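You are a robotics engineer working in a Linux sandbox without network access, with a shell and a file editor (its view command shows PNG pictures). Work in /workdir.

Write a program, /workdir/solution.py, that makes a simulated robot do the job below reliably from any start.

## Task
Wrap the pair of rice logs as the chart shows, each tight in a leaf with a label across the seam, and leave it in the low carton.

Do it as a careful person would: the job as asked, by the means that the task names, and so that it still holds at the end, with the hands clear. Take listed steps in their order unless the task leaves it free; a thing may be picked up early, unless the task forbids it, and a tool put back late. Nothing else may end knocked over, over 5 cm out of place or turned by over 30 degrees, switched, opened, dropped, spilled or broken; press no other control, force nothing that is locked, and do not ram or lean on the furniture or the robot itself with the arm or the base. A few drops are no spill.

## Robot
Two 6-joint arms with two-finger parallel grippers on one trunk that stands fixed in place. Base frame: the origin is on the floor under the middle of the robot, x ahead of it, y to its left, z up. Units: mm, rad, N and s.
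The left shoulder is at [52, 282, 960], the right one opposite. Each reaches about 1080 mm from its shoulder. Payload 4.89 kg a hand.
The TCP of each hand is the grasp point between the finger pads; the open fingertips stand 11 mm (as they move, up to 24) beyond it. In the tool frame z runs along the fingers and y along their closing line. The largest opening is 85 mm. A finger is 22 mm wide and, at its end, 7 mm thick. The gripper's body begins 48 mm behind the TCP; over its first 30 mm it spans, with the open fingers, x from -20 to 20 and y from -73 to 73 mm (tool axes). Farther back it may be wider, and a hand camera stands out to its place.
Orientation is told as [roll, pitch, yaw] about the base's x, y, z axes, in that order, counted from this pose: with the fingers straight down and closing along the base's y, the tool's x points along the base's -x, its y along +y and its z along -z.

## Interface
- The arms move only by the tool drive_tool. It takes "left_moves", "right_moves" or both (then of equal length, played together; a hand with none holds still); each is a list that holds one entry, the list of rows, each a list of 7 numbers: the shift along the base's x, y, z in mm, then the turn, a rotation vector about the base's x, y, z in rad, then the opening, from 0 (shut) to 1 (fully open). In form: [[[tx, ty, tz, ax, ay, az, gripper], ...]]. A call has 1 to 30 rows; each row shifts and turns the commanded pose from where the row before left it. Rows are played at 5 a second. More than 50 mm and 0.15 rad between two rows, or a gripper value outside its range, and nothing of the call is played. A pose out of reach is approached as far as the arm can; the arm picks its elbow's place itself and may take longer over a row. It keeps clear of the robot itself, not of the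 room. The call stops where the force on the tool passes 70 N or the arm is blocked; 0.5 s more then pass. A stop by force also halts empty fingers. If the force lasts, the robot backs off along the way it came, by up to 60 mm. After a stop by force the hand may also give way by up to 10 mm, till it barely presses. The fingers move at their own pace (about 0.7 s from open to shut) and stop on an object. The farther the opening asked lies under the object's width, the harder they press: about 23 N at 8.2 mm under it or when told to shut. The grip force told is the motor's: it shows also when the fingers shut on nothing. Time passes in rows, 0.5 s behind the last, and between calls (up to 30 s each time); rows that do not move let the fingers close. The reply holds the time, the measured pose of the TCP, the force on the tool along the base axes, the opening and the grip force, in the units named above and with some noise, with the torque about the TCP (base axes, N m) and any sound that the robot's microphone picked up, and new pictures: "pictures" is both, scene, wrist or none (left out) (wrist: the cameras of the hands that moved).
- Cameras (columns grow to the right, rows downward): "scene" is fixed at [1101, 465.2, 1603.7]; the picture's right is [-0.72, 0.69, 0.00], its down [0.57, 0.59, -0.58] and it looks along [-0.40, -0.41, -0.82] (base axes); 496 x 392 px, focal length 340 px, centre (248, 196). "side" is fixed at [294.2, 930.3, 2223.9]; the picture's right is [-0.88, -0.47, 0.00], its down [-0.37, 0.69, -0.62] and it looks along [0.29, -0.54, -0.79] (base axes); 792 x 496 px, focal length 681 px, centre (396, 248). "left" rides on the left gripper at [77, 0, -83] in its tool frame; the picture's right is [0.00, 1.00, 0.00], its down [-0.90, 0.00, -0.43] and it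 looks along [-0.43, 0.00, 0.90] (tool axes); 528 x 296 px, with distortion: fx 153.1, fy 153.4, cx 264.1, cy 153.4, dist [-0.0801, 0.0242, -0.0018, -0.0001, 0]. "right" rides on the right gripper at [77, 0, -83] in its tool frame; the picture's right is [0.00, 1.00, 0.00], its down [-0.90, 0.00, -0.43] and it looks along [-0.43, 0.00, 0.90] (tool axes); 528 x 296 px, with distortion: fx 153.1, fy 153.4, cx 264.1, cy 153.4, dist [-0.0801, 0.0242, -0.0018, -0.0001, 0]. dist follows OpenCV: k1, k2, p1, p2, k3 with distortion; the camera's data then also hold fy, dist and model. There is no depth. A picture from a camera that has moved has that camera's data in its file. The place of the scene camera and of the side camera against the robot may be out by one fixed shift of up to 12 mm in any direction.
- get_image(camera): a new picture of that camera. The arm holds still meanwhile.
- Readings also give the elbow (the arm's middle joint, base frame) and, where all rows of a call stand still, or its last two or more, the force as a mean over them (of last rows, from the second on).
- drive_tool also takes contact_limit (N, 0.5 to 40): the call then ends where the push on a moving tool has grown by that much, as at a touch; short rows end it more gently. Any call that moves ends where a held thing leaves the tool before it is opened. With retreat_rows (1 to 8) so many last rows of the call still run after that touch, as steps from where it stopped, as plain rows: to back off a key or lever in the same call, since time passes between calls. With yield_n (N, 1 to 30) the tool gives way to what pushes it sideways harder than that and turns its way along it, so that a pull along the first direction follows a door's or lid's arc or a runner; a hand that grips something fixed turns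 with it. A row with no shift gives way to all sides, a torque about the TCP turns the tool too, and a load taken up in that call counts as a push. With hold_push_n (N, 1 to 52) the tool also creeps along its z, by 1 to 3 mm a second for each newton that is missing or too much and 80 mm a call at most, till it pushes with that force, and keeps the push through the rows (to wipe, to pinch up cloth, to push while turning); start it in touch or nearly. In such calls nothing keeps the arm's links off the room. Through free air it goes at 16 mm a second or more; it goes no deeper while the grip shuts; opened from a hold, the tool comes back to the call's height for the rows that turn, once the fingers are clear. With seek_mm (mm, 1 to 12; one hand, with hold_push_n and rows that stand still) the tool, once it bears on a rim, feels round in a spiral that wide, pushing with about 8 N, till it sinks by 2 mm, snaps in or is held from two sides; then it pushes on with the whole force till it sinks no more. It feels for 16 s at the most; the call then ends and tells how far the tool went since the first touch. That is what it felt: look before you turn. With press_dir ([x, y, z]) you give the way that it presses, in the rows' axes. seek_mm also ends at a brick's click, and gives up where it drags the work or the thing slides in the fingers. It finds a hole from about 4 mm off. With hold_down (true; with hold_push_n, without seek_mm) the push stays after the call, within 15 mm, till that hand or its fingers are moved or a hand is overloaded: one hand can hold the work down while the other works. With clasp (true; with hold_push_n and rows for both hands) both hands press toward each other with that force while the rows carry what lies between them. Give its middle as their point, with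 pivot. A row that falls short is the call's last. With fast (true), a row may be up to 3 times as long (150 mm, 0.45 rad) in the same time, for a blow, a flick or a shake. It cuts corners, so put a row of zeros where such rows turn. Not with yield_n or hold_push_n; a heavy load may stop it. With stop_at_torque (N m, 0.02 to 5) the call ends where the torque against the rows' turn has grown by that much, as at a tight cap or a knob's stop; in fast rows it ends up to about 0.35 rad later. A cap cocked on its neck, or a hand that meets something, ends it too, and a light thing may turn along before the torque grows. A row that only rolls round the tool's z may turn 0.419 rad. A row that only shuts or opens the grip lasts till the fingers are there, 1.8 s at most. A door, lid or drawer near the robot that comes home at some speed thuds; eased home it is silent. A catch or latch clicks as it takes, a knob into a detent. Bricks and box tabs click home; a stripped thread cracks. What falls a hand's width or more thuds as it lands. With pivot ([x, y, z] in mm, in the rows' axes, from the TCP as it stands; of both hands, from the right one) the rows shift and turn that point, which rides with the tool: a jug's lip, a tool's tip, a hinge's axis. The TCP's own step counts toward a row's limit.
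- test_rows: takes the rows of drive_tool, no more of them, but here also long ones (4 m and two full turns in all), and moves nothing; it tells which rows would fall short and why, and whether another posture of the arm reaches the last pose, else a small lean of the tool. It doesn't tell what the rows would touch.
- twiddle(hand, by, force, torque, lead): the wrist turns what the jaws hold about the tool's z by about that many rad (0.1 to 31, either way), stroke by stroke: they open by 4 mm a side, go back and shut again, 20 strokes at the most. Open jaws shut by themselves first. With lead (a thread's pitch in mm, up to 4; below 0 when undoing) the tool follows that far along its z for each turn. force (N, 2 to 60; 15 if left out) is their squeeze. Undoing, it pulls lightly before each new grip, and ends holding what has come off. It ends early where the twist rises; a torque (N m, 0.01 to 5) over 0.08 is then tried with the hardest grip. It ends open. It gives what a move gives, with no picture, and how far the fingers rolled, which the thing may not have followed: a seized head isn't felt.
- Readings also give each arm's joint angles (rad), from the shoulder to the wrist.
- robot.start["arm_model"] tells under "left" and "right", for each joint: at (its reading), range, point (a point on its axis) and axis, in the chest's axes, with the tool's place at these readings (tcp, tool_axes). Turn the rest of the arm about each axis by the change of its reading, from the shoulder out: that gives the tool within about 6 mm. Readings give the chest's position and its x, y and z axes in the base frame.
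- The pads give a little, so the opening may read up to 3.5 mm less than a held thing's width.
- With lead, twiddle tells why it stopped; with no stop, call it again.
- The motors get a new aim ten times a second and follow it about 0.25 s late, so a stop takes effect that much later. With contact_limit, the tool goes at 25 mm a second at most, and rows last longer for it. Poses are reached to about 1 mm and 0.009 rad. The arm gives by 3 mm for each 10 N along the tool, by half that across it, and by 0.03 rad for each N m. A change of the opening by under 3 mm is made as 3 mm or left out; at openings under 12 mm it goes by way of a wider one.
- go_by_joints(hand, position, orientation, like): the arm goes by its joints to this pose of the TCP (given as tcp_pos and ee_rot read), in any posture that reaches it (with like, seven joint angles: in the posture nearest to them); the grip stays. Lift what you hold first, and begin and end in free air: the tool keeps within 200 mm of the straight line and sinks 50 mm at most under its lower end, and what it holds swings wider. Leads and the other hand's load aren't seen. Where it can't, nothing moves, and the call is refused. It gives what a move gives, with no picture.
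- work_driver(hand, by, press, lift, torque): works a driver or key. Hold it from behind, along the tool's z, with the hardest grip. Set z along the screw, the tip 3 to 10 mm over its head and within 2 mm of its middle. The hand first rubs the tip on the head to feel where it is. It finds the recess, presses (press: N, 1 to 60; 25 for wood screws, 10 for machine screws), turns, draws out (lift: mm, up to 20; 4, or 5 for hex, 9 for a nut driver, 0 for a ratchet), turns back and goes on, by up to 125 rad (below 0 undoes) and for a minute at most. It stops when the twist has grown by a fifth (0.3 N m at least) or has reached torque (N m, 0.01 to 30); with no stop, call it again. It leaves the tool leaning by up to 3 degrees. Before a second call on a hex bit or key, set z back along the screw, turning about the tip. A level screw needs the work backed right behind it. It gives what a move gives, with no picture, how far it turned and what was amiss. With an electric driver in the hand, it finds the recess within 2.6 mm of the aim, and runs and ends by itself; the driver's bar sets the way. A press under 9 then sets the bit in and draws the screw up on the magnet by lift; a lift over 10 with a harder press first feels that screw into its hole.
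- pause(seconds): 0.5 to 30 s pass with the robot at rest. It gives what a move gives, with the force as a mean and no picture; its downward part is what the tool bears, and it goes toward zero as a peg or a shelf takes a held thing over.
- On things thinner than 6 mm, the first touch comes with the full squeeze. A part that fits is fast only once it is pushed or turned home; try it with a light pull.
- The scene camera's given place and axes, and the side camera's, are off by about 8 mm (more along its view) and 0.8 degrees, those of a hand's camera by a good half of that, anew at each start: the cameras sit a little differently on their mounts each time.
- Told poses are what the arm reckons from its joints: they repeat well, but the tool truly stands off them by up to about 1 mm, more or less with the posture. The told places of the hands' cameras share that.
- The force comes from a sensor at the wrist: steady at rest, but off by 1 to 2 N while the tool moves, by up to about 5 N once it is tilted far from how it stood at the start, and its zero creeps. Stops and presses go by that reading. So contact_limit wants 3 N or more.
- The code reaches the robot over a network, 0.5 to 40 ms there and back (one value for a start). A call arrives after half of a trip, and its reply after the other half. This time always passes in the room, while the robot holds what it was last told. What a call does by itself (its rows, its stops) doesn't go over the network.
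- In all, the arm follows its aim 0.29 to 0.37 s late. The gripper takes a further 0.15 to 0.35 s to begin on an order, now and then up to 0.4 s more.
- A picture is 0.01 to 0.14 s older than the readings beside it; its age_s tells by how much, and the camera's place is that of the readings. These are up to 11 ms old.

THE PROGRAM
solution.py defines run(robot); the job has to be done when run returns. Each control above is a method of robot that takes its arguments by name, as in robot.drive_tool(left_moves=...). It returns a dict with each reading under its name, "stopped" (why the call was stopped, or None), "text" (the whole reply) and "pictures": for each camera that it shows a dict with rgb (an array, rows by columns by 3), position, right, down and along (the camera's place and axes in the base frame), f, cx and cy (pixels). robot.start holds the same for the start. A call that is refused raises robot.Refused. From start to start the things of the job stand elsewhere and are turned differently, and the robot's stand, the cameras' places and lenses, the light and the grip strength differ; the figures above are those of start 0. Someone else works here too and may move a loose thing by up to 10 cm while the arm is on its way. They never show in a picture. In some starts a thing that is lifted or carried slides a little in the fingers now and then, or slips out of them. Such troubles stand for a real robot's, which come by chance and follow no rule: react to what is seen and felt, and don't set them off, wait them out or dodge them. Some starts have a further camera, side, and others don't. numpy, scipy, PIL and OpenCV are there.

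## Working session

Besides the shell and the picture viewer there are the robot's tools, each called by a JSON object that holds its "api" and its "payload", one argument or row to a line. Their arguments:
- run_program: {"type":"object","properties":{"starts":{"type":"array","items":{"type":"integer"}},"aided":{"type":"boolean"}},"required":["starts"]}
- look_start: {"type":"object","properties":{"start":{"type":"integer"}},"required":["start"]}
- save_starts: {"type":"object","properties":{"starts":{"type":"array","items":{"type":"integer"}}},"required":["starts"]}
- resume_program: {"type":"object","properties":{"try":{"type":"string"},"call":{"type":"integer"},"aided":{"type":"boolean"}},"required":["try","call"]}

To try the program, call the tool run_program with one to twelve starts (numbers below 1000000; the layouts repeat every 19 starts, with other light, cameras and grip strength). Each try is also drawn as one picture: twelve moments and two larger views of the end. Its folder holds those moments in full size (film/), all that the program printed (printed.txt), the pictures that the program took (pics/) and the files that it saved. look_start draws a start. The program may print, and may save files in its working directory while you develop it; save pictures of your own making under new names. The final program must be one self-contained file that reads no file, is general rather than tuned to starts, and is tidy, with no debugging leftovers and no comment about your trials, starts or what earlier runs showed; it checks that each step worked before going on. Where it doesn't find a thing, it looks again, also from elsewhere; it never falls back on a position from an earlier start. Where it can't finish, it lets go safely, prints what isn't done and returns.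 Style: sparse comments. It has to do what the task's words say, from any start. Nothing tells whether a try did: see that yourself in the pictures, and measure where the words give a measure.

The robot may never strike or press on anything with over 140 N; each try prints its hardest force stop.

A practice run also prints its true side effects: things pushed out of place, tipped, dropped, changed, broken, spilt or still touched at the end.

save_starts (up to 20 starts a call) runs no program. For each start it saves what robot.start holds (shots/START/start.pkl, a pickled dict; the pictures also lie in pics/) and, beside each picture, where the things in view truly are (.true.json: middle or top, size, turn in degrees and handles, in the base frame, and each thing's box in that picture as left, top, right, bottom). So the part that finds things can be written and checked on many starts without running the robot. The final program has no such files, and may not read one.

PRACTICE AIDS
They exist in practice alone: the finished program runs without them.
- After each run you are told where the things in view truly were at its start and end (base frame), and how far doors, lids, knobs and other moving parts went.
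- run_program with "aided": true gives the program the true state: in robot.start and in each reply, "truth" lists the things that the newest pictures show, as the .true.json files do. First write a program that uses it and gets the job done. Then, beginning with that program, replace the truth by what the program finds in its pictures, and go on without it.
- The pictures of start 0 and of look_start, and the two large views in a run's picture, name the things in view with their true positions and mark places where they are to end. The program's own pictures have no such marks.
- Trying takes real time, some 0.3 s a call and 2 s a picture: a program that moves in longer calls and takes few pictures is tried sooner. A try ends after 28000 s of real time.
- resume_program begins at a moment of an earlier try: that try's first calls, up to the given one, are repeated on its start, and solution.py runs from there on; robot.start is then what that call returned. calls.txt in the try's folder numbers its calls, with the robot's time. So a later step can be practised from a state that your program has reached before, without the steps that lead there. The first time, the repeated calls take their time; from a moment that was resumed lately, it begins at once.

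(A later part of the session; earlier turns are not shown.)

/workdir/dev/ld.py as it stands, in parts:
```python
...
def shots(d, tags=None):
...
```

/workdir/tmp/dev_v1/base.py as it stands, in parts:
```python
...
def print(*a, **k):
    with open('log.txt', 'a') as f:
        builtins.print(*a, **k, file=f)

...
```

{"api": "run_program", "payload": {
  "starts": [396,419,423,314],
  "aided": true
}}

```text
start 396: the program ran to its end; ended at 510 s after 295 calls; force stops 0; side effects: none; picture: runs/085_start396/film.png
truly, at the start (base frame, mm): low carton top [786.0, -337.0, 744.0], turned -80.0 degrees; long banana leaf middle [816.0, 67.0, 765.0], its own corners [[893.0, 112.0, 765.0], [730.0, 92.0, 765.0], [738.0, 23.0, 765.0], [902.0, 43.0, 765.0]], 100% lying open; long banana leaf middle [831.0, -52.0, 765.0], its own corners [[908.0, -7.0, 765.0], [744.0, -27.0, 765.0], [753.0, -97.0, 765.0], [917.0, -76.0, 765.0]], 100% lying open; sticky rice log middle [845.0, 281.0, 760.0], turned 3.0 degrees; sticky rice log middle [915.0, 285.0, 760.0], turned 3.0 degrees; sticky label middle [933.0, -334.0, 834.0], its own corners [[919.0, -352.0, 858.0], [947.0, -353.0, 858.0], [947.0, -315.0, 809.0], [919.0, -315.0, 809.0]], 71% lying open; sticky label middle [987.0, -334.0, 834.0], its own corners [[973.0, -353.0, 858.0], [1001.0, -353.0, 858.0], [1001.0, -315.0, 809.0], [973.0, -315.0, 809.0]], 71% lying open; low carton middle [786.0, -337.0, 760.0], turned -80.0 degrees; small blue tray middle [880.0, 283.0, 745.0], turned -87.0 degrees; wrapping board middle [851.0, 11.0, 752.0], turned -83.0 degrees; label holder middle [960.0, -265.0, 791.0], turned 0.0 degrees
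truly, at the end (base frame, mm): low carton top [787.0, -337.0, 744.0], turned -80.0 degrees; long banana leaf middle [792.0, -367.0, 765.0], its own corners [[828.0, -347.0, 783.0], [825.0, -376.0, 756.0], [757.0, -390.0, 757.0], [759.0, -357.0, 776.0]], 27% lying open; long banana leaf middle [781.0, -316.0, 762.0], its own corners [[819.0, -312.0, 783.0], [814.0, -316.0, 746.0], [746.0, -331.0, 745.0], [750.0, -322.0, 782.0]], 27% lying open; sticky rice log middle [787.0, -365.0, 761.0], turned -82.0 degrees; sticky rice log middle [780.0, -312.0, 761.0], turned -80.0 degrees; sticky label middle [788.0, -359.0, 771.0], its own corners [[802.0, -346.0, 751.0], [775.0, -353.0, 749.0], [778.0, -384.0, 774.0], [805.0, -379.0, 773.0]], 64% lying open; sticky label middle [779.0, -313.0, 773.0], its own corners [[790.0, -293.0, 761.0], [762.0, -297.0, 761.0], [769.0, -334.0, 760.0], [797.0, -328.0, 761.0]], 71% lying open; low carton middle [787.0, -337.0, 760.0], turned -80.0 degrees; small blue tray middle [880.0, 283.0, 745.0], turned -87.0 degrees

start 419: the program ran to its end; ended at 522 s after 311 calls; force stops 0; side effects: none; picture: runs/085_start419/film.png
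truly, at the start (base frame, mm): low carton top [727.0, -326.0, 744.0], turned -90.0 degrees; long banana leaf middle [846.0, -6.0, 765.0], its own corners [[932.0, 20.0, 765.0], [768.0, 38.0, 765.0], [760.0, -31.0, 765.0], [924.0, -49.0, 765.0]], 100% lying open; long banana leaf middle [833.0, -125.0, 765.0], its own corners [[919.0, -99.0, 765.0], [755.0, -81.0, 765.0], [747.0, -151.0, 765.0], [911.0, -169.0, 765.0]], 100% lying open; sticky rice log middle [768.0, 198.0, 760.0], turned -8.0 degrees; sticky rice log middle [837.0, 188.0, 760.0], turned -8.0 degrees; sticky label middle [908.0, -400.0, 834.0], its own corners [[887.0, -411.0, 858.0], [913.0, -423.0, 858.0], [929.0, -390.0, 809.0], [903.0, -378.0, 809.0]], 70% lying open; sticky label middle [957.0, -423.0, 834.0], its own corners [[936.0, -434.0, 858.0], [962.0, -446.0, 858.0], [977.0, -412.0, 809.0], [952.0, -401.0, 809.0]], 69% lying open; low carton middle [727.0, -326.0, 760.0], turned -90.0 degrees
truly, at the end (base frame, mm): low carton top [727.0, -326.0, 744.0], turned -90.0 degrees; long banana leaf middle [727.0, -357.0, 762.0], its own corners [[764.0, -360.0, 781.0], [760.0, -359.0, 745.0], [691.0, -363.0, 745.0], [694.0, -359.0, 780.0]], 27% lying open; long banana leaf middle [727.0, -301.0, 763.0], its own corners [[765.0, -298.0, 782.0], [760.0, -308.0, 747.0], [690.0, -308.0, 747.0], [695.0, -295.0, 782.0]], 26% lying open; sticky rice log middle [725.0, -352.0, 761.0], turned -91.0 degrees; sticky rice log middle [729.0, -297.0, 761.0], turned -91.0 degrees; sticky label middle [727.0, -353.0, 772.0], its own corners [[741.0, -333.0, 761.0], [713.0, -334.0, 761.0], [713.0, -372.0, 760.0], [741.0, -371.0, 760.0]], 63% lying open; sticky label middle [726.0, -297.0, 772.0],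 its own corners [[741.0, -279.0, 759.0], [713.0, -280.0, 758.0], [710.0, -316.0, 763.0], [738.0, -316.0, 762.0]], 71% lying open; low carton middle [727.0, -326.0, 760.0], turned -90.0 degrees; small blue tray middle [803.0, 193.0, 745.0], turned -98.0 degrees; label holder middle [962.0, -350.0, 791.0], turned -25.0 degrees

start 423: the program ran to its end; ended at 572 s after 344 calls; force stops 0; side effects: none; picture: runs/085_start423/film.png
truly, at the start (base frame, mm): low carton top [744.0, -313.0, 744.0], turned -70.0 degrees; long banana leaf middle [830.0, 77.0, 765.0], its own corners [[914.0, 106.0, 765.0], [750.0, 118.0, 765.0], [745.0, 48.0, 765.0], [909.0, 36.0, 765.0]], 100% lying open; long banana leaf middle [821.0, -43.0, 765.0], its own corners [[906.0, -14.0, 765.0], [741.0, -2.0, 765.0], [736.0, -72.0, 765.0], [901.0, -84.0, 765.0]], 100% lying open; sticky rice log middle [801.0, 337.0, 760.0], turned -34.0 degrees; sticky rice log middle [859.0, 298.0, 760.0], turned -34.0 degrees; sticky label middle [889.0, -353.0, 834.0], its own corners [[870.0, -367.0, 858.0], [896.0, -376.0, 858.0], [908.0, -340.0, 809.0], [882.0, -331.0, 809.0]], 71% lying open; sticky label middle [940.0, -370.0, 834.0], its own corners [[921.0, -384.0, 858.0], [947.0, -393.0, 858.0], [959.0, -358.0, 809.0], [933.0, -349.0, 809.0]], 71% lying open; low carton middle [744.0, -313.0, 760.0], turned -70.0 degrees; small blue tray middle [830.0, 317.0, 745.0], turned -124.0 degrees; wrapping board middle [853.0, 15.0, 752.0], turned -94.0 degrees; label holder middle [936.0, -297.0, 791.0], turned -19.0 degrees
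truly, at the end (base frame, mm): low carton top [744.0, -313.0, 744.0], turned -70.0 degrees; long banana leaf middle [752.0, -345.0, 764.0], its own corners [[785.0, -329.0, 787.0], [785.0, -343.0, 750.0], [720.0, -369.0, 750.0], [719.0, -353.0, 782.0]], 26% lying open; long banana leaf middle [735.0, -293.0, 763.0], its own corners [[771.0, -279.0, 784.0], [768.0, -289.0, 746.0], [703.0, -314.0, 745.0], [705.0, -299.0, 781.0]], 27% lying open; sticky rice log middle [729.0, -291.0, 761.0], turned -70.0 degrees; sticky rice log middle [748.0, -342.0, 761.0], turned -72.0 degrees; sticky label middle [747.0, -339.0, 772.0], its own corners [[756.0, -321.0, 755.0], [730.0, -330.0, 754.0], [742.0, -365.0, 768.0], [768.0, -355.0, 769.0]], 69% lying open; sticky label middle [734.0, -289.0, 772.0], its own corners [[742.0, -266.0, 762.0], [717.0, -276.0, 759.0], [726.0, -312.0, 761.0], [752.0, -302.0, 760.0]], 72% lying open; low carton middle [744.0, -313.0, 760.0], turned -70.0 degrees; small blue tray middle [830.0, 317.0, 745.0], turned -124.0 degrees; label holder middle [936.0, -297.0, 791.0], turned -19.0 degrees

start 314: the program ran to its end; ended at 515 s after 302 calls; force stops 0; side effects: none; picture: runs/085_start314/film.png
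truly, at the start (base frame, mm): low carton top [764.0, -139.0, 744.0], turned -90.0 degrees; long banana leaf middle [836.0, 236.0, 765.0], its own corners [[913.0, 282.0, 765.0], [749.0, 261.0, 765.0], [758.0, 191.0, 765.0], [922.0, 212.0, 765.0]], 100% lying open; long banana leaf middle [851.0, 117.0, 765.0], its own corners [[928.0, 162.0, 765.0], [765.0, 142.0, 765.0], [774.0, 72.0, 765.0], [937.0, 93.0, 765.0]], 100% lying open; sticky rice log middle [773.0, 450.0, 760.0], turned 9.0 degrees; sticky rice log middle [843.0, 460.0, 760.0], turned 9.0 degrees; sticky label middle [919.0, -151.0, 834.0], its own corners [[902.0, -167.0, 858.0], [929.0, -173.0, 858.0], [936.0, -136.0, 809.0], [909.0, -131.0, 809.0]], 69% lying open; sticky label middle [972.0, -162.0, 834.0], its own corners [[955.0, -178.0, 858.0], [982.0, -183.0, 858.0], [989.0, -146.0, 809.0], [962.0, -141.0, 809.0]], 71% lying open; low carton middle [764.0, -139.0, 760.0], turned -90.0 degrees; small blue tray middle [808.0, 455.0, 745.0], turned -81.0 degrees; wrapping board middle [871.0, 180.0, 752.0], turned -83.0 degrees
truly, at the end (base frame, mm): low carton top [764.0, -139.0, 744.0], turned -90.0 degrees; long banana leaf middle [762.0, -170.0, 763.0], its own corners [[800.0, -176.0, 785.0], [794.0, -179.0, 746.0], [724.0, -180.0, 747.0], [730.0, -173.0, 785.0]], 27% lying open; long banana leaf middle [763.0, -115.0, 763.0], its own corners [[802.0, -115.0, 782.0], [795.0, -122.0, 745.0], [726.0, -122.0, 747.0], [732.0, -110.0, 782.0]], 26% lying open; sticky rice log middle [758.0, -165.0, 761.0], turned -91.0 degrees; sticky rice log middle [763.0, -111.0, 761.0], turned -90.0 degrees; sticky label middle [762.0, -167.0, 774.0], its own corners [[777.0, -148.0, 764.0], [749.0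, -147.0, 763.0], [747.0, -184.0, 762.0], [775.0, -184.0, 761.0]], 64% lying open; sticky label middle [762.0, -112.0, 772.0], its own corners [[778.0, -93.0, 761.0], [750.0, -93.0, 759.0], [747.0, -130.0, 762.0], [774.0, -131.0, 760.0]], 71% lying open; small blue tray middle [808.0, 455.0, 745.0], turned -81.0 degrees; low carton middle [764.0, -139.0, 760.0], turned -90.0 degrees; wrapping board middle [871.0, 180.0, 752.0], turned -83.0 degrees
```

```bash
cd /workdir && for s in 396 419 423 314; do echo == $s; grep -nE "^(log|bed |Trying|A stroke|ahead|packed|Both|Not|arch|Trace)" runs/085_start$s/log.txt | cut -c1-220; done
```

```text
== 396
4:log [np.float64(0.0), np.float64(0.0)] t58 Fz-0 w31.4 g11
5:bed fit 0.94
6:bed [29.  -0.2] 0.5
12:arch 1.0 tail 54
33:ahead -24
37:packed [-0.6  0.7  0. ] 0 | in(17/18 h12 b-4) out(-11/-15 h36 b5) top 39 log(-1 -5 h17) box 34 label(-17/-15 h6 b-0)(16/15 h30 b-3)
38:log [np.float64(0.0), np.float64(8.0)] t282 Fz0 w31.4 g10
39:bed fit 0.93
40:bed [29.4  1.9] 1.4
43:bed fit 0.94
47:arch 1.0 tail 54
70:ahead 10
74:packed [ 1.  -1.4  0. ] 0 | in(10/13 h2 b-4) out(7/5 h38 b1) top 39 in(71/73 h12 b-4) out(43/41 h36 b4) top 39 log(0 -2 h17) box 47 log(53 -5 h17) box 34 label(-17/-18 h17 b-3)(20/19 h16 b-3) label(37/39 h6 b-1)(71/70
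75:packed [0.2 0.7 0. ] 0 | in(17/19 h12 b-4) out(-11/-13 h36 b4) top 39 in(-44/-41 h2 b-4) out(-47/-49 h38 b1) top 39 log(-1 -5 h17) box 34 log(-54 -2 h17) box 47 label(-17/-15 h6 b-1)(17/16 h30 b-3) label(-71/-72 h17 b
76:Both rolls are wrapped, labelled and in the carton.
== 419
4:log [np.float64(0.0), np.float64(5.0)] t57 Fz1 w31.2 g11
5:bed fit 0.93
6:bed [27. -1.] -0.5
9:bed fit 0.93
13:arch 2.0 tail 56
35:A stroke failed: a finger stands on the roll
39:ahead 9
43:packed [-1.3  0.   0. ] 0 | in(7/11 h1 b-1) out(8/7 h38 b2) top 38 log(-0 -2 h17) box 46 label(-19/-18 h17 b0)(20/19 h16 b0)
44:log [np.float64(18.0), np.float64(18.0)] t298 Fz0 w54.8 g13
45:bed fit 0.93
46:bed [28.2  3.3] 0.6
49:bed fit 0.92
53:arch 1.5 tail 55
76:ahead 7
80:packed [-2.1 -1.   0. ] 0 | in(10/10 h3 b-2) out(0/-3 h38 b3) top 38 in(61/65 h1 b-1) out(62/61 h36 b2) top 37 log(-1 2 h17) box 47 log(54 -2 h17) box 46 label(-19/-18 h14 b1)(18/18 h18 b-3) label(35/36 h17 b0)(74/73 
81:packed [-0.9  0.5  0. ] 0 | in(7/11 h1 b-1) out(8/7 h36 b2) top 37 in(-44/-44 h3 b-2) out(-54/-57 h38 b3) top 38 log(-0 -2 h17) box 46 log(-55 2 h17) box 47 label(-19/-18 h17 b0)(20/19 h16 b0) label(-73/-72 h14 b1)(-3
82:Both rolls are wrapped, labelled and in the carton.
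== 423
4:Trying again: stopped in row 6 (left hand): the force on the tool changed by as much as was asked; the commanded pose now lies on the row's line, as far along as the tool got
6:log [np.float64(0.0), np.float64(0.0)] t90 Fz3 w54.8 g13
7:bed fit 0.98
8:bed [25.1  1.3] 1.0
14:arch 1.0 tail 58
41:ahead -12
45:packed [ 1.5 -2.5  0. ] 0 | in(14/17 h6 b-7) out(1/2 h40 b-3) top 43 log(1 -7 h17) box 47 label(-16/-16 h10 b-6)(21/20 h24 b-6)
46:log [np.float64(0.0), np.float64(5.0)] t341 Fz1 w31.3 g10
47:bed fit 0.93
48:bed [30.1 -0.5] 0.4
51:bed fit 0.93
55:arch 1.5 tail 53
78:ahead 10
82:packed [-0.7 -1.4  0. ] 0 | in(11/13 h2 b-4) out(3/-0 h38 b2) top 40 in(68/71 h6 b-6) out(54/55 h40 b-2) top 43 log(0 -7 h17) box 47 log(54 -6 h17) box 47 label(-19/-18 h16 b-0)(19/18 h16 b-3) label(37/37 h10 b-5)(74/
83:packed [ 1.1 -1.3  0. ] 0 | in(14/17 h6 b-6) out(0/1 h40 b-2) top 43 in(-43/-41 h2 b-4) out(-51/-54 h38 b2) top 40 log(0 -6 h17) box 47 log(-54 -7 h17) box 47 label(-17/-17 h10 b-5)(20/19 h24 b-5) label(-73/-72 h16 b-
84:Both rolls are wrapped, labelled and in the carton.
== 314
4:log [np.float64(0.0), np.float64(0.0)] t61 Fz0 w31.2 g13
5:bed fit 0.97
6:bed [30.2  1. ] 1.0
12:arch 1.5 tail 53
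35:ahead 11
39:packed [ 0.2 -0.5  0. ] 0 | in(13/14 h2 b-7) out(10/7 h41 b-0) top 41 log(-1 -7 h17) box 46 label(-18/-19 h20 b-2)(18/18 h18 b-4)
40:log [np.float64(0.0), np.float64(0.0)] t286 Fz1 w30.8 g11
41:bed fit 0.95
42:bed [30.8  2.6] 0.6
48:arch 1.0 tail 52
73:ahead 11
77:packed [-0.4 -1.2  0. ] 0 | in(10/10 h2 b-4) out(3/-2 h38 b2) top 38 in(67/68 h2 b-6) out(64/61 h41 b0) top 41 log(-1 -2 h17) box 47 log(53 -7 h17) box 46 label(-19/-19 h16 b-1)(18/19 h17 b-4) label(36/35 h20 b-2)(72/
78:packed [-0.2 -0.2  0. ] 0 | in(13/14 h2 b-6) out(10/7 h41 b0) top 41 in(-44/-44 h2 b-4) out(-51/-56 h38 b2) top 38 log(-1 -7 h17) box 46 log(-55 -2 h17) box 47 label(-18/-19 h20 b-2)(18/18 h18 b-4) label(-73/-73 h16 b
79:Both rolls are wrapped, labelled and in the carton.
```

View /workdir/runs/085_start396/film.png

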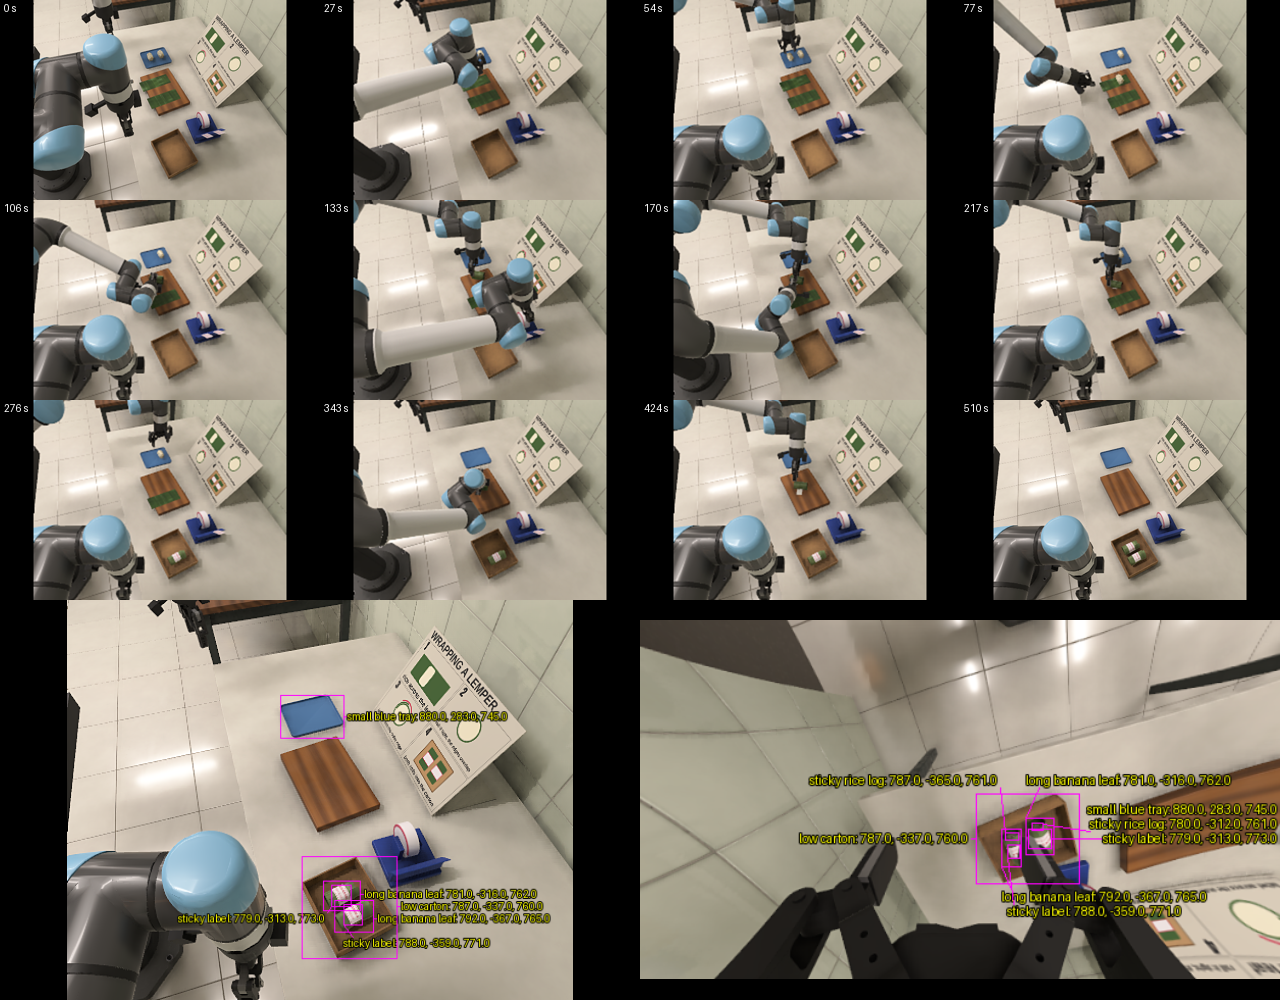

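```bash
cd /workdir && cat dev/vis.py
```

```text
# ---------------------------------------------------------------- seeing

ON_BOARD, ON_TABLE = Frame((0, 0, BOARD_Z), 0), Frame((0, 0, TABLE_Z), 0)

# How far a hand camera may sit off its told place, mm and degrees.
MOUNT_SPREAD = np.array([8.0, 8.0, 8.0, 1.0, 1.0, 1.0])

# Linear mixes of red, green and blue that fall off at a thing's edge.
LEAFY, RICY, BLUISH, BROWNISH = (-1, 1, -0.2), (1, 0, 0), (-1, 0, 0.8), (0.8, 0, -1)


class Shot:
    """A hand camera's picture, balanced so that the table is white."""

    def __init__(self, arm, picture):
        self.arm = arm
        self.position = np.array(picture['position'], float)
        self.axes = Rot.from_matrix(np.column_stack([picture[k] for k in ('right', 'down', 'along')])).as_matrix()
        self.focal = np.array([picture['f'], picture.get('fy', picture['f'])])
        self.centre = np.array([picture['cx'], picture['cy']]) - 0.5
        self.dist = np.array(picture.get('dist', np.zeros(5)), float)
        rgb = picture['rgb'].astype(np.float32)
        pale = rgb[rgb.min(2) > 0.72 * rgb.max(2)]
        self.rgb = rgb / np.median(pale[pale[:, 1] >= np.percentile(pale[:, 1], 70)], 0)

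    def camera(self, mount=None):
        mount = self.arm.mount if mount is None else mount
        return self.position + self.axes @ mount[:3], self.axes @ Rot.from_rotvec(mount[3:], degrees=True).as_matrix()

    def project(self, points, mount=None):
        eye, axes = self.camera(mount)
        c = (points - eye) @ axes
        x, y = np.moveaxis(np.clip(c[..., :2] / np.maximum(c[..., 2:], 1e-3), -4, 4), -1, 0)
        k1, k2, p1, p2, k3 = self.dist
        r2 = x * x + y * y
        gain = 1 + r2 * (k1 + r2 * (k2 + r2 * k3))
        bent = (x * gain + 2 * p1 * x * y + p2 * (r2 + 2 * x * x), y * gain + 2 * p2 * x * y + p1 * (r2 + 2 * y * y))
        return np.stack(bent, -1) * self.focal + self.centre

    def sample(self, pixels):
        """Colours at a two-dimensional array of pixels; NaN outside the picture."""
        return cv2.remap(self.rgb, pixels.astype(np.float32), None, cv2.INTER_LINEAR, borderValue=(np.nan,) * 3)

    def colours(self, points):
        return self.sample(self.project(points))

    def plan(self, frame, a, b, h=0.0):
        """The colours on a level plane at one cell a millimetre, indexed [a, b], and the cells' places."""
        cells = np.stack(np.meshgrid(np.arange(*a), np.arange(*b), [h], indexing='ij'), -1)[:, :, 0]
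        return self.colours(frame.world(cells)), cells


def shares(rgb):
    return np.moveaxis(rgb / (rgb.sum(-1, keepdims=True) + 0.05), -1, 0)


def is_green(rgb):
    r, g, b = shares(rgb)
    return (g - r > 0.035) & (g - b > 0.035)


def is_blue(rgb):
    r, g, b = shares(rgb)
    return (b - r > 0.15) & (b > g)


def is_brown(rgb):
    r, g, b = shares(rgb)
    return (r - b > 0.14) & (r - g > 0.04) & (g > b)


def is_label(rgb):
    r, g, b = shares(rgb)
    return (g - r < 0.015) & (np.abs(r - b) < 0.055) & (rgb[..., 2] > 0.33)


def patches(mask, cells, least, gap=3):
    """The cells of each connected patch of at least so many cells, largest first."""
    kernel = np.ones((gap, gap), np.uint8)
    mask = cv2.morphologyEx(cv2.morphologyEx(mask.astype(np.uint8), cv2.MORPH_CLOSE, kernel), cv2.MORPH_OPEN, kernel)
    _, ids, stats, _ = cv2.connectedComponentsWithStats(mask)
    order = 1 + np.argsort(-stats[1:, cv2.CC_STAT_AREA])
    return [cells[ids == i] for i in order if stats[i, cv2.CC_STAT_AREA] >= least]


def rectangle(patch):
    """Middle, heading of the long side, length and width."""
    middle, (length, width), yaw = cv2.minAreaRect(patch[:, :2].astype(np.float32))
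    if width > length:
        length, width, yaw = width, length, yaw + 90
    return np.array(middle), wrap(yaw, 180), length, width


def box(length, width, *heights):
    return np.array([(a * length / 2, b * width / 2, h) for h in heights for a in (-1, 1) for b in (-1, 1)])


def silhouette(shot, frame, corners):
    """The edges of a convex body's outline, in its own frame, with the inside on their left as the camera sees it."""
    eye, axes = shot.camera()
    c = (frame.world(corners) - eye) @ axes
    ring = corners[cv2.convexHull((c[:, :2] / c[:, 2:] * 1000).astype(np.float32), returnPoints=False)[::-1, 0]]
    return list(zip(ring, np.roll(ring, -1, 0)))


def search(shot, guess, marks, score, reach, turns):
    """The frame near the guess at whose marks the colours score best, and that score."""
    for step in (4, 1):
        shifts = np.stack(np.meshgrid(*[np.arange(-reach, reach + 1, step)] * 2, [0]), -1).reshape(-1, 3) @ guess.axes.T
        tries = []
        for turn in range(-turns, turns + 1, step):
            turned = guess.moved(0, 0, turn)
            scores = score(shot.colours(turned.world(marks(turned)) + shifts[:, None]))
            tries.append((scores.max() - abs(turn) * 1e-4, Frame(guess.o + shifts[scores.argmax()], turned.yaw)))
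        best, guess = max(tries, key=lambda pair: pair[0])
        reach = turns = 4
    return guess, best


def edge_points(shot, frame, edges, mix, span):
    """For points along the edges: the points, the nearby pixels where the mix falls off most, the normals."""
    points, ahead = [], []
    for start, end in edges:
        length = np.linalg.norm(end - start)
        for t in np.arange(2.0, length - 1.9, 2.5):
            points.append(start + (end - start) * t / length)
            ahead.append(start + (end - start) * (t + 1) / length)
    points = np.array(points)
    pixels = shot.project(frame.world(points))
    along = shot.project(frame.world(ahead)) - pixels
    normals = along[:, ::-1] * (-1, 1) / (np.linalg.norm(along, axis=1, keepdims=True) + 1e-9)
    offsets = np.arange(-span - 1.5, span + 1.6, 0.25)
    rgb = shot.sample(pixels[:, None] + offsets[:, None] * normals[:, None])
    profile = np.nan_to_num(rgb) @ np.array(mix, float)
    fall = profile[:, :-8] - profile[:, 8:]
    peak = fall.max(1, keepdims=True)
    near = np.abs(np.arange(fall.shape[1]) - fall.argmax(1)[:, None]) <= 6
    weight = np.maximum(fall - 0.5 * peak, 0) * near + 1e-9
    found = pixels + normals * (weight @ offsets[4:-4] / weight.sum(1))[:, None]
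    good = np.isfinite(rgb).all((1, 2)) & (peak[:, 0] > 0.05)
    return points[good], found[good], normals[good], len(points)


def align(shots, frames, outline, mix, spans=(6, 3, 2), calibrate=False):
    """Fits the frames, and if asked the camera's mount, to the edges. Also tells the share of edge that fits."""
    arm = shots[0].arm
    for span in spans:
        seen = [(shot, i, *edge_points(shot, frame, outline(shot, frame), mix, span))
                for shot in shots for i, frame in enumerate(frames)]
        count = 3 * len(frames)

        def misses(x):
            mount = x[count + 1:] if calibrate else None
            moved = [frame.moved(*x[3 * i:3 * i + 3]) for i, frame in enumerate(frames)]
            out = [((shot.project(moved[i].world(points), mount) - found) * normals).sum(1) + x[count]
                   for shot, i, points, found, normals, _ in seen]
            priors = [x[:count] / 20, x[count:count + 1], x[count + 1:] / MOUNT_SPREAD[:len(x) - count - 1]]
            return np.concatenate(out + priors)

        x = np.r_[np.zeros(count + 1), arm.mount if calibrate else []]
        x = least_squares(misses, x, loss='cauchy', f_scale=span / 4).x
        fitting = np.sum(np.abs(misses(x)[:-len(x)]) < 1.2) / sum(s[-1] for s in seen)
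        frames = [frame.moved(*x[3 * i:3 * i + 3]) for i, frame in enumerate(frames)]
        if calibrate:
            arm.mount = x[count + 1:]
    return frames, fitting


def leaf_outline(shot, frame):
    return silhouette(shot, frame, box(LEAF_LENGTH, LEAF_WIDTH, 0.5))


def spot_leaves(shot, logs=()):
    """Open leaves, each by its middle, from left to right. Logs or glare may hide parts of them."""
    rgb, cells = shot.plan(ON_BOARD, (600, 1050), (-350, 500))
    green, leaves = is_green(rgb), []
    hidden = [(np.abs(log.local(cells)[..., :2]) < (40, 15)).all(-1) for log in logs if abs(log.o[2] - BOARD_Z) < 5]
    for mask, gap in ((np.any([green, *hidden], 0), 5), (green, 5), (green, 25)):
        for patch in patches(mask, np.dstack([cells, green]), 5500, gap):
            middle, yaw, length, width = rectangle(patch[patch[:, 3] > 0])
            leaf = Frame((*middle, BOARD_Z), yaw)
            whole = abs(length - LEAF_LENGTH) < 30 and abs(width - LEAF_WIDTH) < 15
            if whole and all(leaf.distance(other) > 40 for other in leaves):
                leaves.append(leaf)
    return sorted(leaves, key=lambda leaf: -leaf.o[1])


def is_rice(rgb):
    r, g, b = shares(rgb)
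    return (r - b > 0.018) & (g - b > 0.012) & (np.abs(r - g) < 0.03) & (rgb[..., 0] > 0.3)


def prism(radius, length, height, sides=16):
    """A roll that lies across its frame, its axis at the given height."""
    turns = np.arange(0.5, sides) * 360 / sides
    return np.array([(radius * sin(t), b, height + radius * cos(t)) for t in turns for b in (-length / 2, length / 2)])


def log_outline(shot, frame):
    return silhouette(shot, frame, prism(17.3, LOG_LENGTH - 4, LOG_WIDTH / 2, 8))


def spot_logs(shot, frame, a, b):
    """Bare logs within bounds in the frame, each by a frame on its support whose u runs across it."""
    rgb, cells = shot.plan(frame, a, b, LOG_WIDTH / 2 + 2)
    logs = []
    for patch in patches(is_rice(cv2.GaussianBlur(rgb, (0, 0), 1.2)), cells, 650, 5):
        middle, _, length, width = rectangle(patch)
        if 38 < length < 90 and 18 < width < 55:
            yaw = heading(np.linalg.eigh(np.cov(patch[:, :2].T))[1][:, 0])
            logs.append(Frame(frame.at(*middle), wrap(frame.yaw + yaw, 180)))
        elif 2600 < len(patch) < 7000 and length < 140:
            logs.append(one_of_two(shot, Frame(frame.at(*middle), 0)))
    return [log for log in logs if stands_out(shot, log)]


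def one_of_two(shot, guess):
    """One of two logs that lie close together."""
    def marks(frame):
        return np.vstack([spread(silhouette(shot, frame, prism(17 + grow, LOG_LENGTH - 4 + 2 * grow, LOG_WIDTH / 2, 8)), 40)
                          for grow in (-4, 4)])

    def score(rgb):
        pale = ~(is_blue(rgb) | is_green(rgb) | is_brown(rgb))
        return 2 * pale[:, :40].mean(1) - pale[:, 40:].mean(1)

    return search(shot, guess, marks, score, 36, 88)[0]


def stands_out(shot, log):
    """Whether the log is pale on something coloured, or else clearly yellower than the bare table round it."""
    inside, around = shot.colours(log.world([spread(silhouette(shot, log, prism(radius, length, LOG_WIDTH / 2, 8)), 40)
                                             for radius, length in ((8, 34), (25, LOG_LENGTH + 16))]))
    if np.mean(is_blue(around) | is_green(around) | is_brown(around)) > 0.5:
        return is_rice(inside).mean() > 0.5
    yellow = [np.median(shares(rgb)[1] - shares(rgb)[2]) for rgb in (inside, around)]
    return is_rice(inside).mean() > 0.75 and is_rice(around).mean() < 0.15 and yellow[0] > yellow[1] + 0.02


def on_board(board, points, margin=0.0):
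    return (np.abs(board.local(points)[..., :2]) < np.array(BOARD) / 2 - margin).all(-1)


def supported(shot, board, thing):
    """Slides a log or roll along the line of sight until it lies on the board, or else as low as the tray."""
    eye, middle = shot.camera()[0], thing.at(0, 0, ROLL_RADIUS)
    for z in (BOARD_Z, TRAY_Z):
        place = eye + (middle - eye) * (z + ROLL_RADIUS - eye[2]) / (middle[2] - eye[2]) - ROLL_RADIUS * UP
        if on_board(board, place):
            break
    return Frame(place, thing.yaw)


def spot_board(shot, guess):
    (board,), fitting = align([shot], [guess], lambda shot, frame: silhouette(shot, frame, box(*BOARD, 0, TABLE_Z - BOARD_Z)),
                              BROWNISH, (12, 6, 3, 2))
    spot_board.fit = fitting
    return board if fitting > 0.5 else None


def carton_outline(shot, frame):
    return silhouette(shot, frame, box(*CARTON[:2], 0, CARTON[2]))


def spot_carton(shot, board):
    """The carton, by a frame on the table whose u runs along it."""
    rgb, cells = shot.plan(ON_TABLE, (560, 1000), (-560, 200), CARTON[2] - 5)
    for patch in patches(is_brown(rgb) & ~on_board(board, cells, -15), cells, 14000, 9):
        middle, yaw, length, width = rectangle(patch)
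        if abs(length - CARTON[0]) < 35 and abs(width - CARTON[1]) < 35:
            fits = [align([shot], [Frame((*middle, TABLE_Z), yaw + turn)], carton_outline, BROWNISH, (9, 5, 2))
                    for turn in (0, 90)]
            (carton,), fitting = max(fits, key=lambda fit: fit[1])
            spot_carton.fit = [f[1] for f in fits]
            if fitting > 0.5:
                return carton


def on_plate(s, b):
    """A point so far down the labels' slope, in the holder's frame, whose origin is under the labels' tops."""
    return np.array([s * cos(LABEL_SLOPE), b, LABEL_TOP - s * sin(LABEL_SLOPE)])


def holder_outline(places):
    ring = [(75, PLATE_HALF), (PLATE_EDGE, PLATE_HALF)]
    for b in places:
        near, far = b + LABEL_WIDTH / 2, b - LABEL_WIDTH / 2
        ring += [(PLATE_EDGE, near), (LABEL_LENGTH, near), (LABEL_LENGTH, far), (PLATE_EDGE, far)]
    ring = [on_plate(*p) for p in ring + [(PLATE_EDGE, -PLATE_HALF), (75, -PLATE_HALF)]]
    return lambda shot, frame: list(zip(ring, ring[1:]))


def spot_blue(shot):
    """The label holder's rough place, from its dark blue."""
    rgb, cells = shot.plan(ON_TABLE, (720, 1250), (-600, 150), 45)
    found = patches(is_blue(rgb) & (rgb[..., 1] < 0.56 * rgb[..., 2]), cells, 3000, 7)
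    return Frame((*found[0].mean(0)[:2], TABLE_Z), 70).moved(-69, -35) if found else None


def spot_holder(shot, guess):
    """The holder's frame and the places on it that still have a label."""
    blue = [on_plate(s, b) for s in (45, 56, 71) for b in (-58, -48, -7, 7, 48, 58)]
    blue += [on_plate(71, b) for b in (-27, 27)] + [(a, 55, 10) for a in (70, 105, 140)] + [(143, 25, 10)]
    clear = [on_plate(s, b) for s in (20, 35) for b in (-58, -48, -7, 7, 48, 58)] + [on_plate(48, -71)]
    clear += [(a, 78, 5) for a in (90, 115, 140)] + [(168, b, 5) for b in (-20, 20, 50)]
    feet = np.array([[on_plate(s, b + off) for s in (46, 56) for off in (-9, 0, 9)] for b in LABEL_PLACES])

    def score(hits):
        bare = hits[:, -12:].reshape(-1, 2, 6).sum(2)
        body = hits[:, :len(blue)].sum(1) - hits[:, len(blue):-12].sum(1)
        return body - bare.min(1) - np.minimum(bare.max(1), 7 - bare.max(1))

    marks = np.vstack([blue, clear, *feet])
    holder, _ = search(shot, guess, lambda frame: marks, lambda rgb: score(is_blue(rgb)), 48, 48)
    places = [b for b, n in zip(LABEL_PLACES, is_blue(shot.colours(holder.world(feet))).sum(1)) if n < 3]
    (holder,), fitting = align([shot], [holder], holder_outline(places), BLUISH, (4, 3, 2))
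    return (holder, places) if fitting > 0.55 and places else None


def rear_outline(shot, frame, grow=0.0):
    """A roll's outline without its front, where the leaf's tail may lie."""
    edges = silhouette(shot, frame, prism(ROLL_RADIUS + grow, LEAF_WIDTH + 2 * grow, 17.8))
    return [(p, q) for p, q in edges if p[0] + q[0] < 1.2 * ROLL_RADIUS]


def roll_outline(shot, frame):
    return silhouette(shot, frame, prism(ROLL_RADIUS + 0.3, LEAF_WIDTH, 17.8))


def spread(edges, count):
    """So many points, evenly along the edges."""
    starts, ends = np.array(edges).swapaxes(0, 1)
    lengths = np.linalg.norm(ends - starts, axis=1)
    along = (np.arange(count) + 0.5) / count * lengths.sum()
    i = np.searchsorted(lengths.cumsum(), along)
    return ends[i] + (starts - ends)[i] * ((lengths.cumsum()[i] - along) / lengths[i])[:, None]


def spot_roll(shot, guess, reach=28, turns=16):
    """The roll near the guess, by a frame on its support whose u runs across it."""
    def marks(frame):
        return np.vstack([spread(rear_outline(shot, frame, grow), 30) for grow in (-3.5, 3.5)])

    def score(rgb):
        green = is_green(rgb)
        return green[:, :30].mean(1) - green[:, 30:].mean(1)

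    roll, best = search(shot, guess, marks, score, reach, turns)
    outline = rear_outline if tail_of(shot, roll) > 21 else roll_outline
    (roll,), fitting = align([shot], [roll], outline, LEAFY, (5, 3, 2))
    spot_roll.fit = best, fitting
    return roll if best > 0.55 and best + fitting > 1.0 else None


def spot_loose_roll(shot, board, packed):
    """A roll anywhere in view, other than the packed ones."""
    rgb, cells = shot.plan(ON_BOARD, (520, 975), (-560, 650), 8)
    green = is_green(rgb)
    for other in packed:
        green &= (np.abs(other.local(ON_BOARD.world(cells))[..., :2]) > (27, 48)).any(-1)
    for patch in patches(green, cells, 400, 5):
        if rectangle(patch)[2] < 115:
            guess = supported(shot, board, Frame((*patch.mean(0)[:2], BOARD_Z - 10), -90))
            roll = spot_roll(shot, guess, 32, 88)
            if roll and all(roll.distance(other) > 32 for other in packed):
                return roll


def tail_of(shot, roll):
    """How far the leaf reaches ahead of the roll's middle."""
    rgb = shot.plan(roll, (12, 90), (-29, -17))[0]
    return 12 + np.argmax(np.r_[0, np.cumsum(np.mean(rgb[..., 1] > rgb[..., 0], 1) - 0.5)])


def label_turn(shot, roll):
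    """How many degrees the label's middle has gone past the roll's top; 180 if no label shows."""
    a, _, h = roll.local(shot.camera()[0])
    turns = np.arange(-57, 58, 3) + round(heading((h - ROLL_RADIUS, a)))
    across = (-27, -23, 23, 27, *range(-8, 9, 2))
    ring = [[(ROLL_RADIUS * sin(t), b, ROLL_RADIUS * (1 + cos(t))) for b in across] for t in turns]
    blue = shot.colours(roll.world(ring))[..., 2]
    pale = np.median(blue[:, 4:], 1) > 1.6 * np.median(blue[:, :4], 1)
    middles = np.arange(-180, 180)
    covered = np.abs(wrap(turns - middles[:, None])) < LABEL_ARC / 2
    best = np.argmax((covered == pale).sum(1) - np.abs(middles) / 1000)
    return middles[best] if covered[best].sum() >= 3 else 180


def label_outline(shot, frame):
    ring = np.array([(25, 14, 1.5), (0, 14, 0.3), (0, -14, 0.3), (25, -14, 1.5)], float)
    return list(zip(ring, ring[1:]))


def spot_label(shot, guess):
    """The free end of the label that lies on the board near the guess."""
    marks = np.array([(a, b, 0.5) for a in (3, 12, 22) for b in (-11, 0, 11)]
                     + [(-3, b, 0) for b in (-10, 0, 10)] + [(a, b, 0) for a in (3, 12, 22) for b in (-17, 17)])

    def score(rgb):
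        pale = is_label(rgb)
        return pale[:, :9].mean(1) - pale[:, 9:].mean(1)

    label, best = search(shot, guess, lambda frame: marks, score, 16, 20)
    (label,), fitting = align([shot], [label], label_outline, (0, 0, 1), (4, 3, 2))
    spot_label.fit = best, fitting
    return label if best > 0.7 and fitting > 0.5 else None


def arch_of(shot, fold):
    """How high the leaf stands over the folded log, from its rim on the side away from the camera."""
    rim = [[(a, LEAF_WIDTH / 2, LOG_WIDTH + h) for a in (-4, 0, 4)] for h in np.arange(-6, 18, 0.5)]
    return np.argmax(np.r_[0, np.cumsum(is_green(shot.colours(fold.world(rim))).any(1) - 0.5)]) / 2 - 6
```

```bash
cd /workdir && sed -n 22,37p runs/085_start396/log.txt | cut -c1-230; echo; sed -n 1,10p runs/085_start423/log.txt | cut -c1-250; cat tmp/turns.py
```

```text
take t159 Fz1 w36.0 g18
landed t165 Fz3 w35.6 g17 | in(-26/-28 h12 b-1) out(14/16 h2 b6) top 37 log(-8 -3 h18) box 35 label(44/44 h11 b-2)(-17/-16 h0 b-1)
roll [-3.6 -0.2] yaw 1.4 tail 18 turn 180 fit 1.00 0.74 | in(-26/-29 h14 b-2) out(12/15 h0 b5) top 36 log(-8 -4 h18) box 33 label(44/44 h1 b-2)(-19/-18 h0 b-1)
take t192 Fz1 w35.6 g15
roll [12.5  1.1] yaw 1.4 tail 14 turn 180 fit 1.00 0.84 | in(-2/-2 h32 b-3) out(13/19 h0 b8) top 41 log(13 -2 h19) box 49 label(46/47 h1 b3)(-8/-8 h16 b-1)
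take t206 Fz1 w36.0 g18
roll [30.5 -0.2] yaw -0.8 tail 13 turn 180 fit 1.00 0.87 | in(35/31 h38 b-3) out(14/18 h4 b7) top 39 log(32 -4 h18) box 38 label(46/47 h2 b1)(15/17 h34 b-2)
take t218 Fz1 w36.0 g18
roll [35.9  2.4] yaw 0.2 tail 12 turn -90 fit 0.77 0.53 | in(53/49 h29 b-3) out(15/15 h20 b8) top 38 log(35 -3 h18) box 47 label(34/35 h0 b2)(36/38 h40 b-1)
take t231 Fz1 w36.0 g16
roll [34.8  0.1] yaw -1.7 tail 14 turn -17 fit 0.77 0.50 | in(53/52 h12 b-4) out(28/21 h36 b5) top 39 log(35 -5 h18) box 35 label(19/19 h7 b-1)(53/53 h30 b-4)
ahead -24
carry right 0
take t254 Fz-0 w35.6 g15
aim [0.5 0.5 0. ] 0.77
packed [-0.6  0.7  0. ] 0 | in(17/18 h12 b-4) out(-11/-15 h36 b5) top 39 log(-1 -5 h17) box 34 label(-17/-15 h6 b-0)(16/15 h30 b-3)

cal 1.00
board [0.4 0.5 0. ] -0.1 fit 0.83
cal 1.00
Trying again: stopped in row 6 (left hand): the force on the tool changed by as much as was asked; the commanded pose now lies on the row's line, as far along as the tool got
trouble
log [np.float64(0.0), np.float64(0.0)] t90 Fz3 w54.8 g13
bed fit 0.98
bed [25.1  1.3] 1.0
spare [(10, 'left'), (-31, 'right')]
lane [-32.  68.] -112 left
exec(open('dev/state.py').read())
for n in sys.argv[2:]:
    d = f'runs/{sys.argv[1]}_start{n}'
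    arms, st = state(d, False); s = ''
    for f, c, t in pics(d):
        shot = load(f, arms['left' if 'left' in f else 'right']); p, R = tool_of(shot)
        tilt = np.degrees(np.arcsin(R[2, 1]))
        if abs(abs(tilt) - 16) < 2 and p[2] > 835:
            z, a, tag = BOARD_Z, -20 - 45 * sin(16), 'w'
        elif abs(p[2] - 851.7) < 2 and p[1] < 0:
            z, a, tag = CARTON_Z, -20, 'C'
        else: continue
        guess = Frame((*p[:2], z), heading(-R[:, 1])).moved(a - (20 * sin(16) if tag == 'w' else 0), 15)
        roll = spot_roll(shot, guess)
        s += ' %s%s' % (tag, roll and int(label_turn(shot, roll)))
    print(n, s)
```

```bash
cd /workdir && python3 - <<'E'
import json
for l in open('runs/085_start423/trace.txt'):
    r=json.loads(l)
    if 40<r[2]<100: print(r[0],r[1],round(r[2]),r[3],r[4],r[6],r[7],r[8],(r[9] or '')[:30])
for i,l in enumerate(open('runs/085_start423/shots.txt')):
    r=json.loads(l)
    if 40<r[5]<100: print(i,r[0],round(r[5]),[(t['name'][:11],t['centre'],t.get('turn_deg',t.get('turn'))) for t in r[3] if 'log' in t['name'] or 'tray' in t['name']])
E
ls runs/085_start423/pics | head -30; for s in 396 419 423 314; do grep -B1 "^ahead" runs/085_start$s/log.txt | cut -c1-70; done
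```

```text
right ['see_holder', 'survey', 'run'] 40 [776.7, -247.9, 1043.9] [0.1, 0.0, 0.2] [-0.1, 0.0, 0.5] 85.3 0.2 
right ['travel', 'find', 'see_holder'] 43 [927.2, -270.8, 901.0] [-0.3, -0.6, 1.9] [-0.2, 0.2, -0.3] 85.3 0.1 
right ['travel', 'park', 'survey'] 46 [600.2, -435.0, 980.1] [1.1, -0.3, -1.4] [0.0, 0.1, -0.3] 85.3 0.0 
left ['travel', 'find', 'take_stock'] 50 [841.5, 125.8, 1035.0] [-0.1, 1.8, 1.8] [-0.2, -0.1, -0.1] 85.3 0.0 
left ['travel', 'find', 'see_log'] 55 [803.4, 338.0, 849.5] [0.1, -0.1, -1.6] [-0.1, -0.4, -0.4] 85.3 0.1 
left ['travel', 'take_log', 'lay_log'] 57 [802.5, 337.4, 817.5] [-0.6, -0.5, 0.2] [0.8, -0.2, 0.3] 49.1 0.1 
left ['feel', 'take_log', 'lay_log'] 59 [802.5, 337.4, 779.5] [0.5, 0.4, 18.5] [-0.3, -0.2, 0.7] 49.1 0.4 stopped in row 6 (left hand): 
left ['take_log', 'lay_log', 'make_bed'] 60 [802.5, 337.4, 849.5] [-0.4, -0.7, -0.2] [-0.1, -0.5, -0.3] 49.1 0.0 
left ['travel', 'find', 'see_log'] 61 [802.5, 337.4, 849.5] [-0.4, -0.7, -0.0] [0.2, -0.5, -0.1] 85.3 0.0 
left ['travel', 'find', 'see_log'] 62 [832.4, 331.9, 849.5] [-0.2, 0.1, 0.1] [-0.4, -0.3, 0.0] 85.3 0.1 
right ['grip', 'let_go', 'make_roll'] 63 [601.3, -435.3, 978.7] [-0.2, 0.7, -0.1] [0.0, -0.1, -0.3] 85.3 0.1 
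left ['grip', 'let_go', 'make_roll'] 64 [832.2, 332.0, 849.6] [-0.1, 0.4, 0.0] [-0.5, -0.6, -0.2] 85.3 0.1 
left ['let_go', 'make_roll', 'run'] 65 [832.3, 332.1, 879.6] [0.5, 0.2, -0.5] [-0.1, 0.2, -0.6] 85.3 0.1 
left ['let_go', 'make_roll', 'run'] 66 [832.3, 332.1, 929.6] [0.2, 0.1, -0.3] [-0.1, 0.3, -0.2] 85.3 0.1 
left ['travel', 'find', 'take_stock'] 69 [841.5, 125.8, 1035.0] [0.9, -0.0, -0.3] [0.2, 0.3, 0.0] 85.3 0.0 
left ['travel', 'find', 'see_log'] 74 [834.4, 330.9, 849.5] [0.1, 0.2, 0.7] [0.0, -0.3, 0.3] 85.3 0.0 
left ['travel', 'take_log', 'lay_log'] 75 [833.2, 332.1, 817.5] [-0.4, -0.3, 0.1] [-0.2, 0.0, -0.1] 49.1 0.1 
left ['feel', 'take_log', 'lay_log'] 77 [833.2, 332.1, 779.5] [-0.2, -0.2, 14.7] [-0.6, 0.5, 1.0] 49.1 0.1 stopped in row 7 (left hand): 
left ['take_log', 'lay_log', 'make_bed'] 78 [833.2, 332.1, 849.5] [0.3, -0.5, -0.0] [-0.1, -0.2, -0.5] 49.1 0.1 
left ['travel', 'find', 'see_log'] 80 [833.2, 332.1, 849.5] [0.2, -0.5, -0.1] [-0.1, -0.2, -0.1] 85.3 0.1 
left ['travel', 'find', 'see_log'] 83 [833.2, 332.1, 839.0] [0.1, 0.4, 0.3] [0.0, -0.3, 0.1] 85.3 0.0 
left ['travel', 'find', 'see_log'] 85 [861.2, 298.4, 839.0] [-0.1, -0.3, 0.3] [-0.3, -0.6, 0.1] 85.3 0.0 
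left ['travel', 'take_log', 'lay_log'] 86 [861.2, 297.6, 807.0] [0.2, 0.5, 0.3] [0.0, 0.2, 0.1] 72.4 0.1 
left ['feel', 'take_log', 'lay_log'] 88 [861.2, 297.6, 769.0] [0.7, -0.7, -0.7] [-0.4, -0.7, 0.1] 72.4 0.1 
left ['grip', 'clamp', 'take_log'] 90 [861.2, 297.6, 769.0] [1.0, -0.8, 0.3] [0.1, -1.2, 3.2] 54.8 12.6 
left ['lay_log', 'make_bed', 'roll_up'] 91 [861.2, 297.6, 781.0] [0.3, -0.5, -1.0] [0.1, 0.2, -1.0] 54.8 12.9 
left ['travel', 'lay_log', 'make_bed'] 94 [857.9, 73.8, 810.7] [0.4, -0.2, -0.6] [-0.3, 0.4, -0.6] 54.8 13.1 
left ['lay_log', 'make_bed', 'roll_up'] 96 [857.9, 73.8, 798.7] [-0.7, -0.7, -0.5] [-0.3, 0.0, -0.3] 54.8 13.1 
left ['feel', 'lay_log', 'make_bed'] 97 [857.9, 73.8, 790.7] [-0.7, -0.7, 0.1] [-0.3, -0.4, 0.7] 54.8 12.9 
left ['grip', 'lay_log', 'make_bed'] 98 [857.9, 73.8, 790.7] [-0.7, -0.7, 0.2] [0.1, -0.4, 0.5] 69.1 0.1 
left ['lay_log', 'make_bed', 'roll_up'] 99 [857.9, 73.8, 850.7] [-0.4, -0.8, -0.2] [0.2, 0.0, -0.7] 85.3 0.0 
10 next label 43 [('sticky rice', [801.0, 337.0, 760.0], None), ('sticky rice', [859.0, 298.0, 760.0], None), ('small blue ', [830.0, 317.0, 745.0], None)]
11 log 50 [('sticky rice', [801.0, 337.0, 760.0], None), ('sticky rice', [859.0, 298.0, 760.0], None), ('small blue ', [830.0, 317.0, 745.0], None)]
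12 log 55 [('sticky rice', [801.0, 337.0, 760.0], None), ('sticky rice', [859.0, 298.0, 760.0], None), ('small blue ', [830.0, 317.0, 745.0], None)]
13 log 61 [('sticky rice', [831.0, 332.0, 760.0], None), ('sticky rice', [859.0, 298.0, 760.0], None), ('small blue ', [830.0, 317.0, 745.0], None)]
14 log 62 [('sticky rice', [831.0, 332.0, 760.0], None), ('sticky rice', [859.0, 298.0, 760.0], None), ('small blue ', [830.0, 317.0, 745.0], None)]
15 log 69 [('sticky rice', [831.0, 332.0, 760.0], None), ('sticky rice', [859.0, 298.0, 760.0], None), ('small blue ', [830.0, 317.0, 745.0], None)]
16 log 74 [('sticky rice', [831.0, 332.0, 760.0], None), ('sticky rice', [859.0, 298.0, 760.0], None), ('small blue ', [830.0, 317.0, 745.0], None)]
17 log 80 [('sticky rice', [831.0, 332.0, 760.0], None), ('sticky rice', [859.0, 297.0, 760.0], None), ('small blue ', [830.0, 317.0, 745.0], None)]
18 log 83 [('sticky rice', [831.0, 332.0, 760.0], None), ('sticky rice', [859.0, 297.0, 760.0], None), ('small blue ', [830.0, 317.0, 745.0], None)]
19 log 85 [('sticky rice', [831.0, 332.0, 760.0], None), ('sticky rice', [859.0, 297.0, 760.0], None), ('small blue ', [830.0, 317.0, 745.0], None)]
000_left.json
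000_left.png
000_right.json
000_right.png
000_scene.json
000_scene.png
000_side.json
000_side.png
003_left.json
003_left.png
006_left.json
006_left.png
008_left.json
008_left.png
011_left.json
011_left.png
015_right.json
015_right.png
018_right.json
018_right.png
020_right.json
020_right.png
023_right.json
023_right.png
025_right.json
025_right.png
028_right.json
028_right.png
031_right.json
031_right.png
roll [34.8  0.1] yaw -1.7 tail 14 turn -17 fit 0.77 0.50 | in(53/52 h1
ahead -24
--
roll [35.8 -0.3] yaw -2.3 tail 16 turn 0 fit 0.77 0.50 | in(46/47 h2 b
ahead 10
roll [35.6 -0.1] yaw 1.4 tail 15 turn 0 fit 0.77 0.58 | in(43/46 h2 b-
ahead 9
--
roll [35.4 -0.3] yaw -0.0 tail 15 turn 0 fit 0.77 0.52 | in(45/46 h2 b
ahead 7
roll [31.4 -0.6] yaw 1.5 tail 13 turn 0 fit 0.77 0.49 | in(44/46 h6 b-
ahead -12
--
roll [35.1 -0.8] yaw -2.7 tail 15 turn 0 fit 0.77 0.43 | in(49/46 h2 b
ahead 10
roll [33.2 -0.8] yaw -1.4 tail 14 turn 0 fit 0.73 0.51 | in(46/45 h3 b
ahead 11
--
roll [36.8 -0.9] yaw -0.6 tail 14 turn 0 fit 0.77 0.51 | in(46/46 h2 b
ahead 11
```

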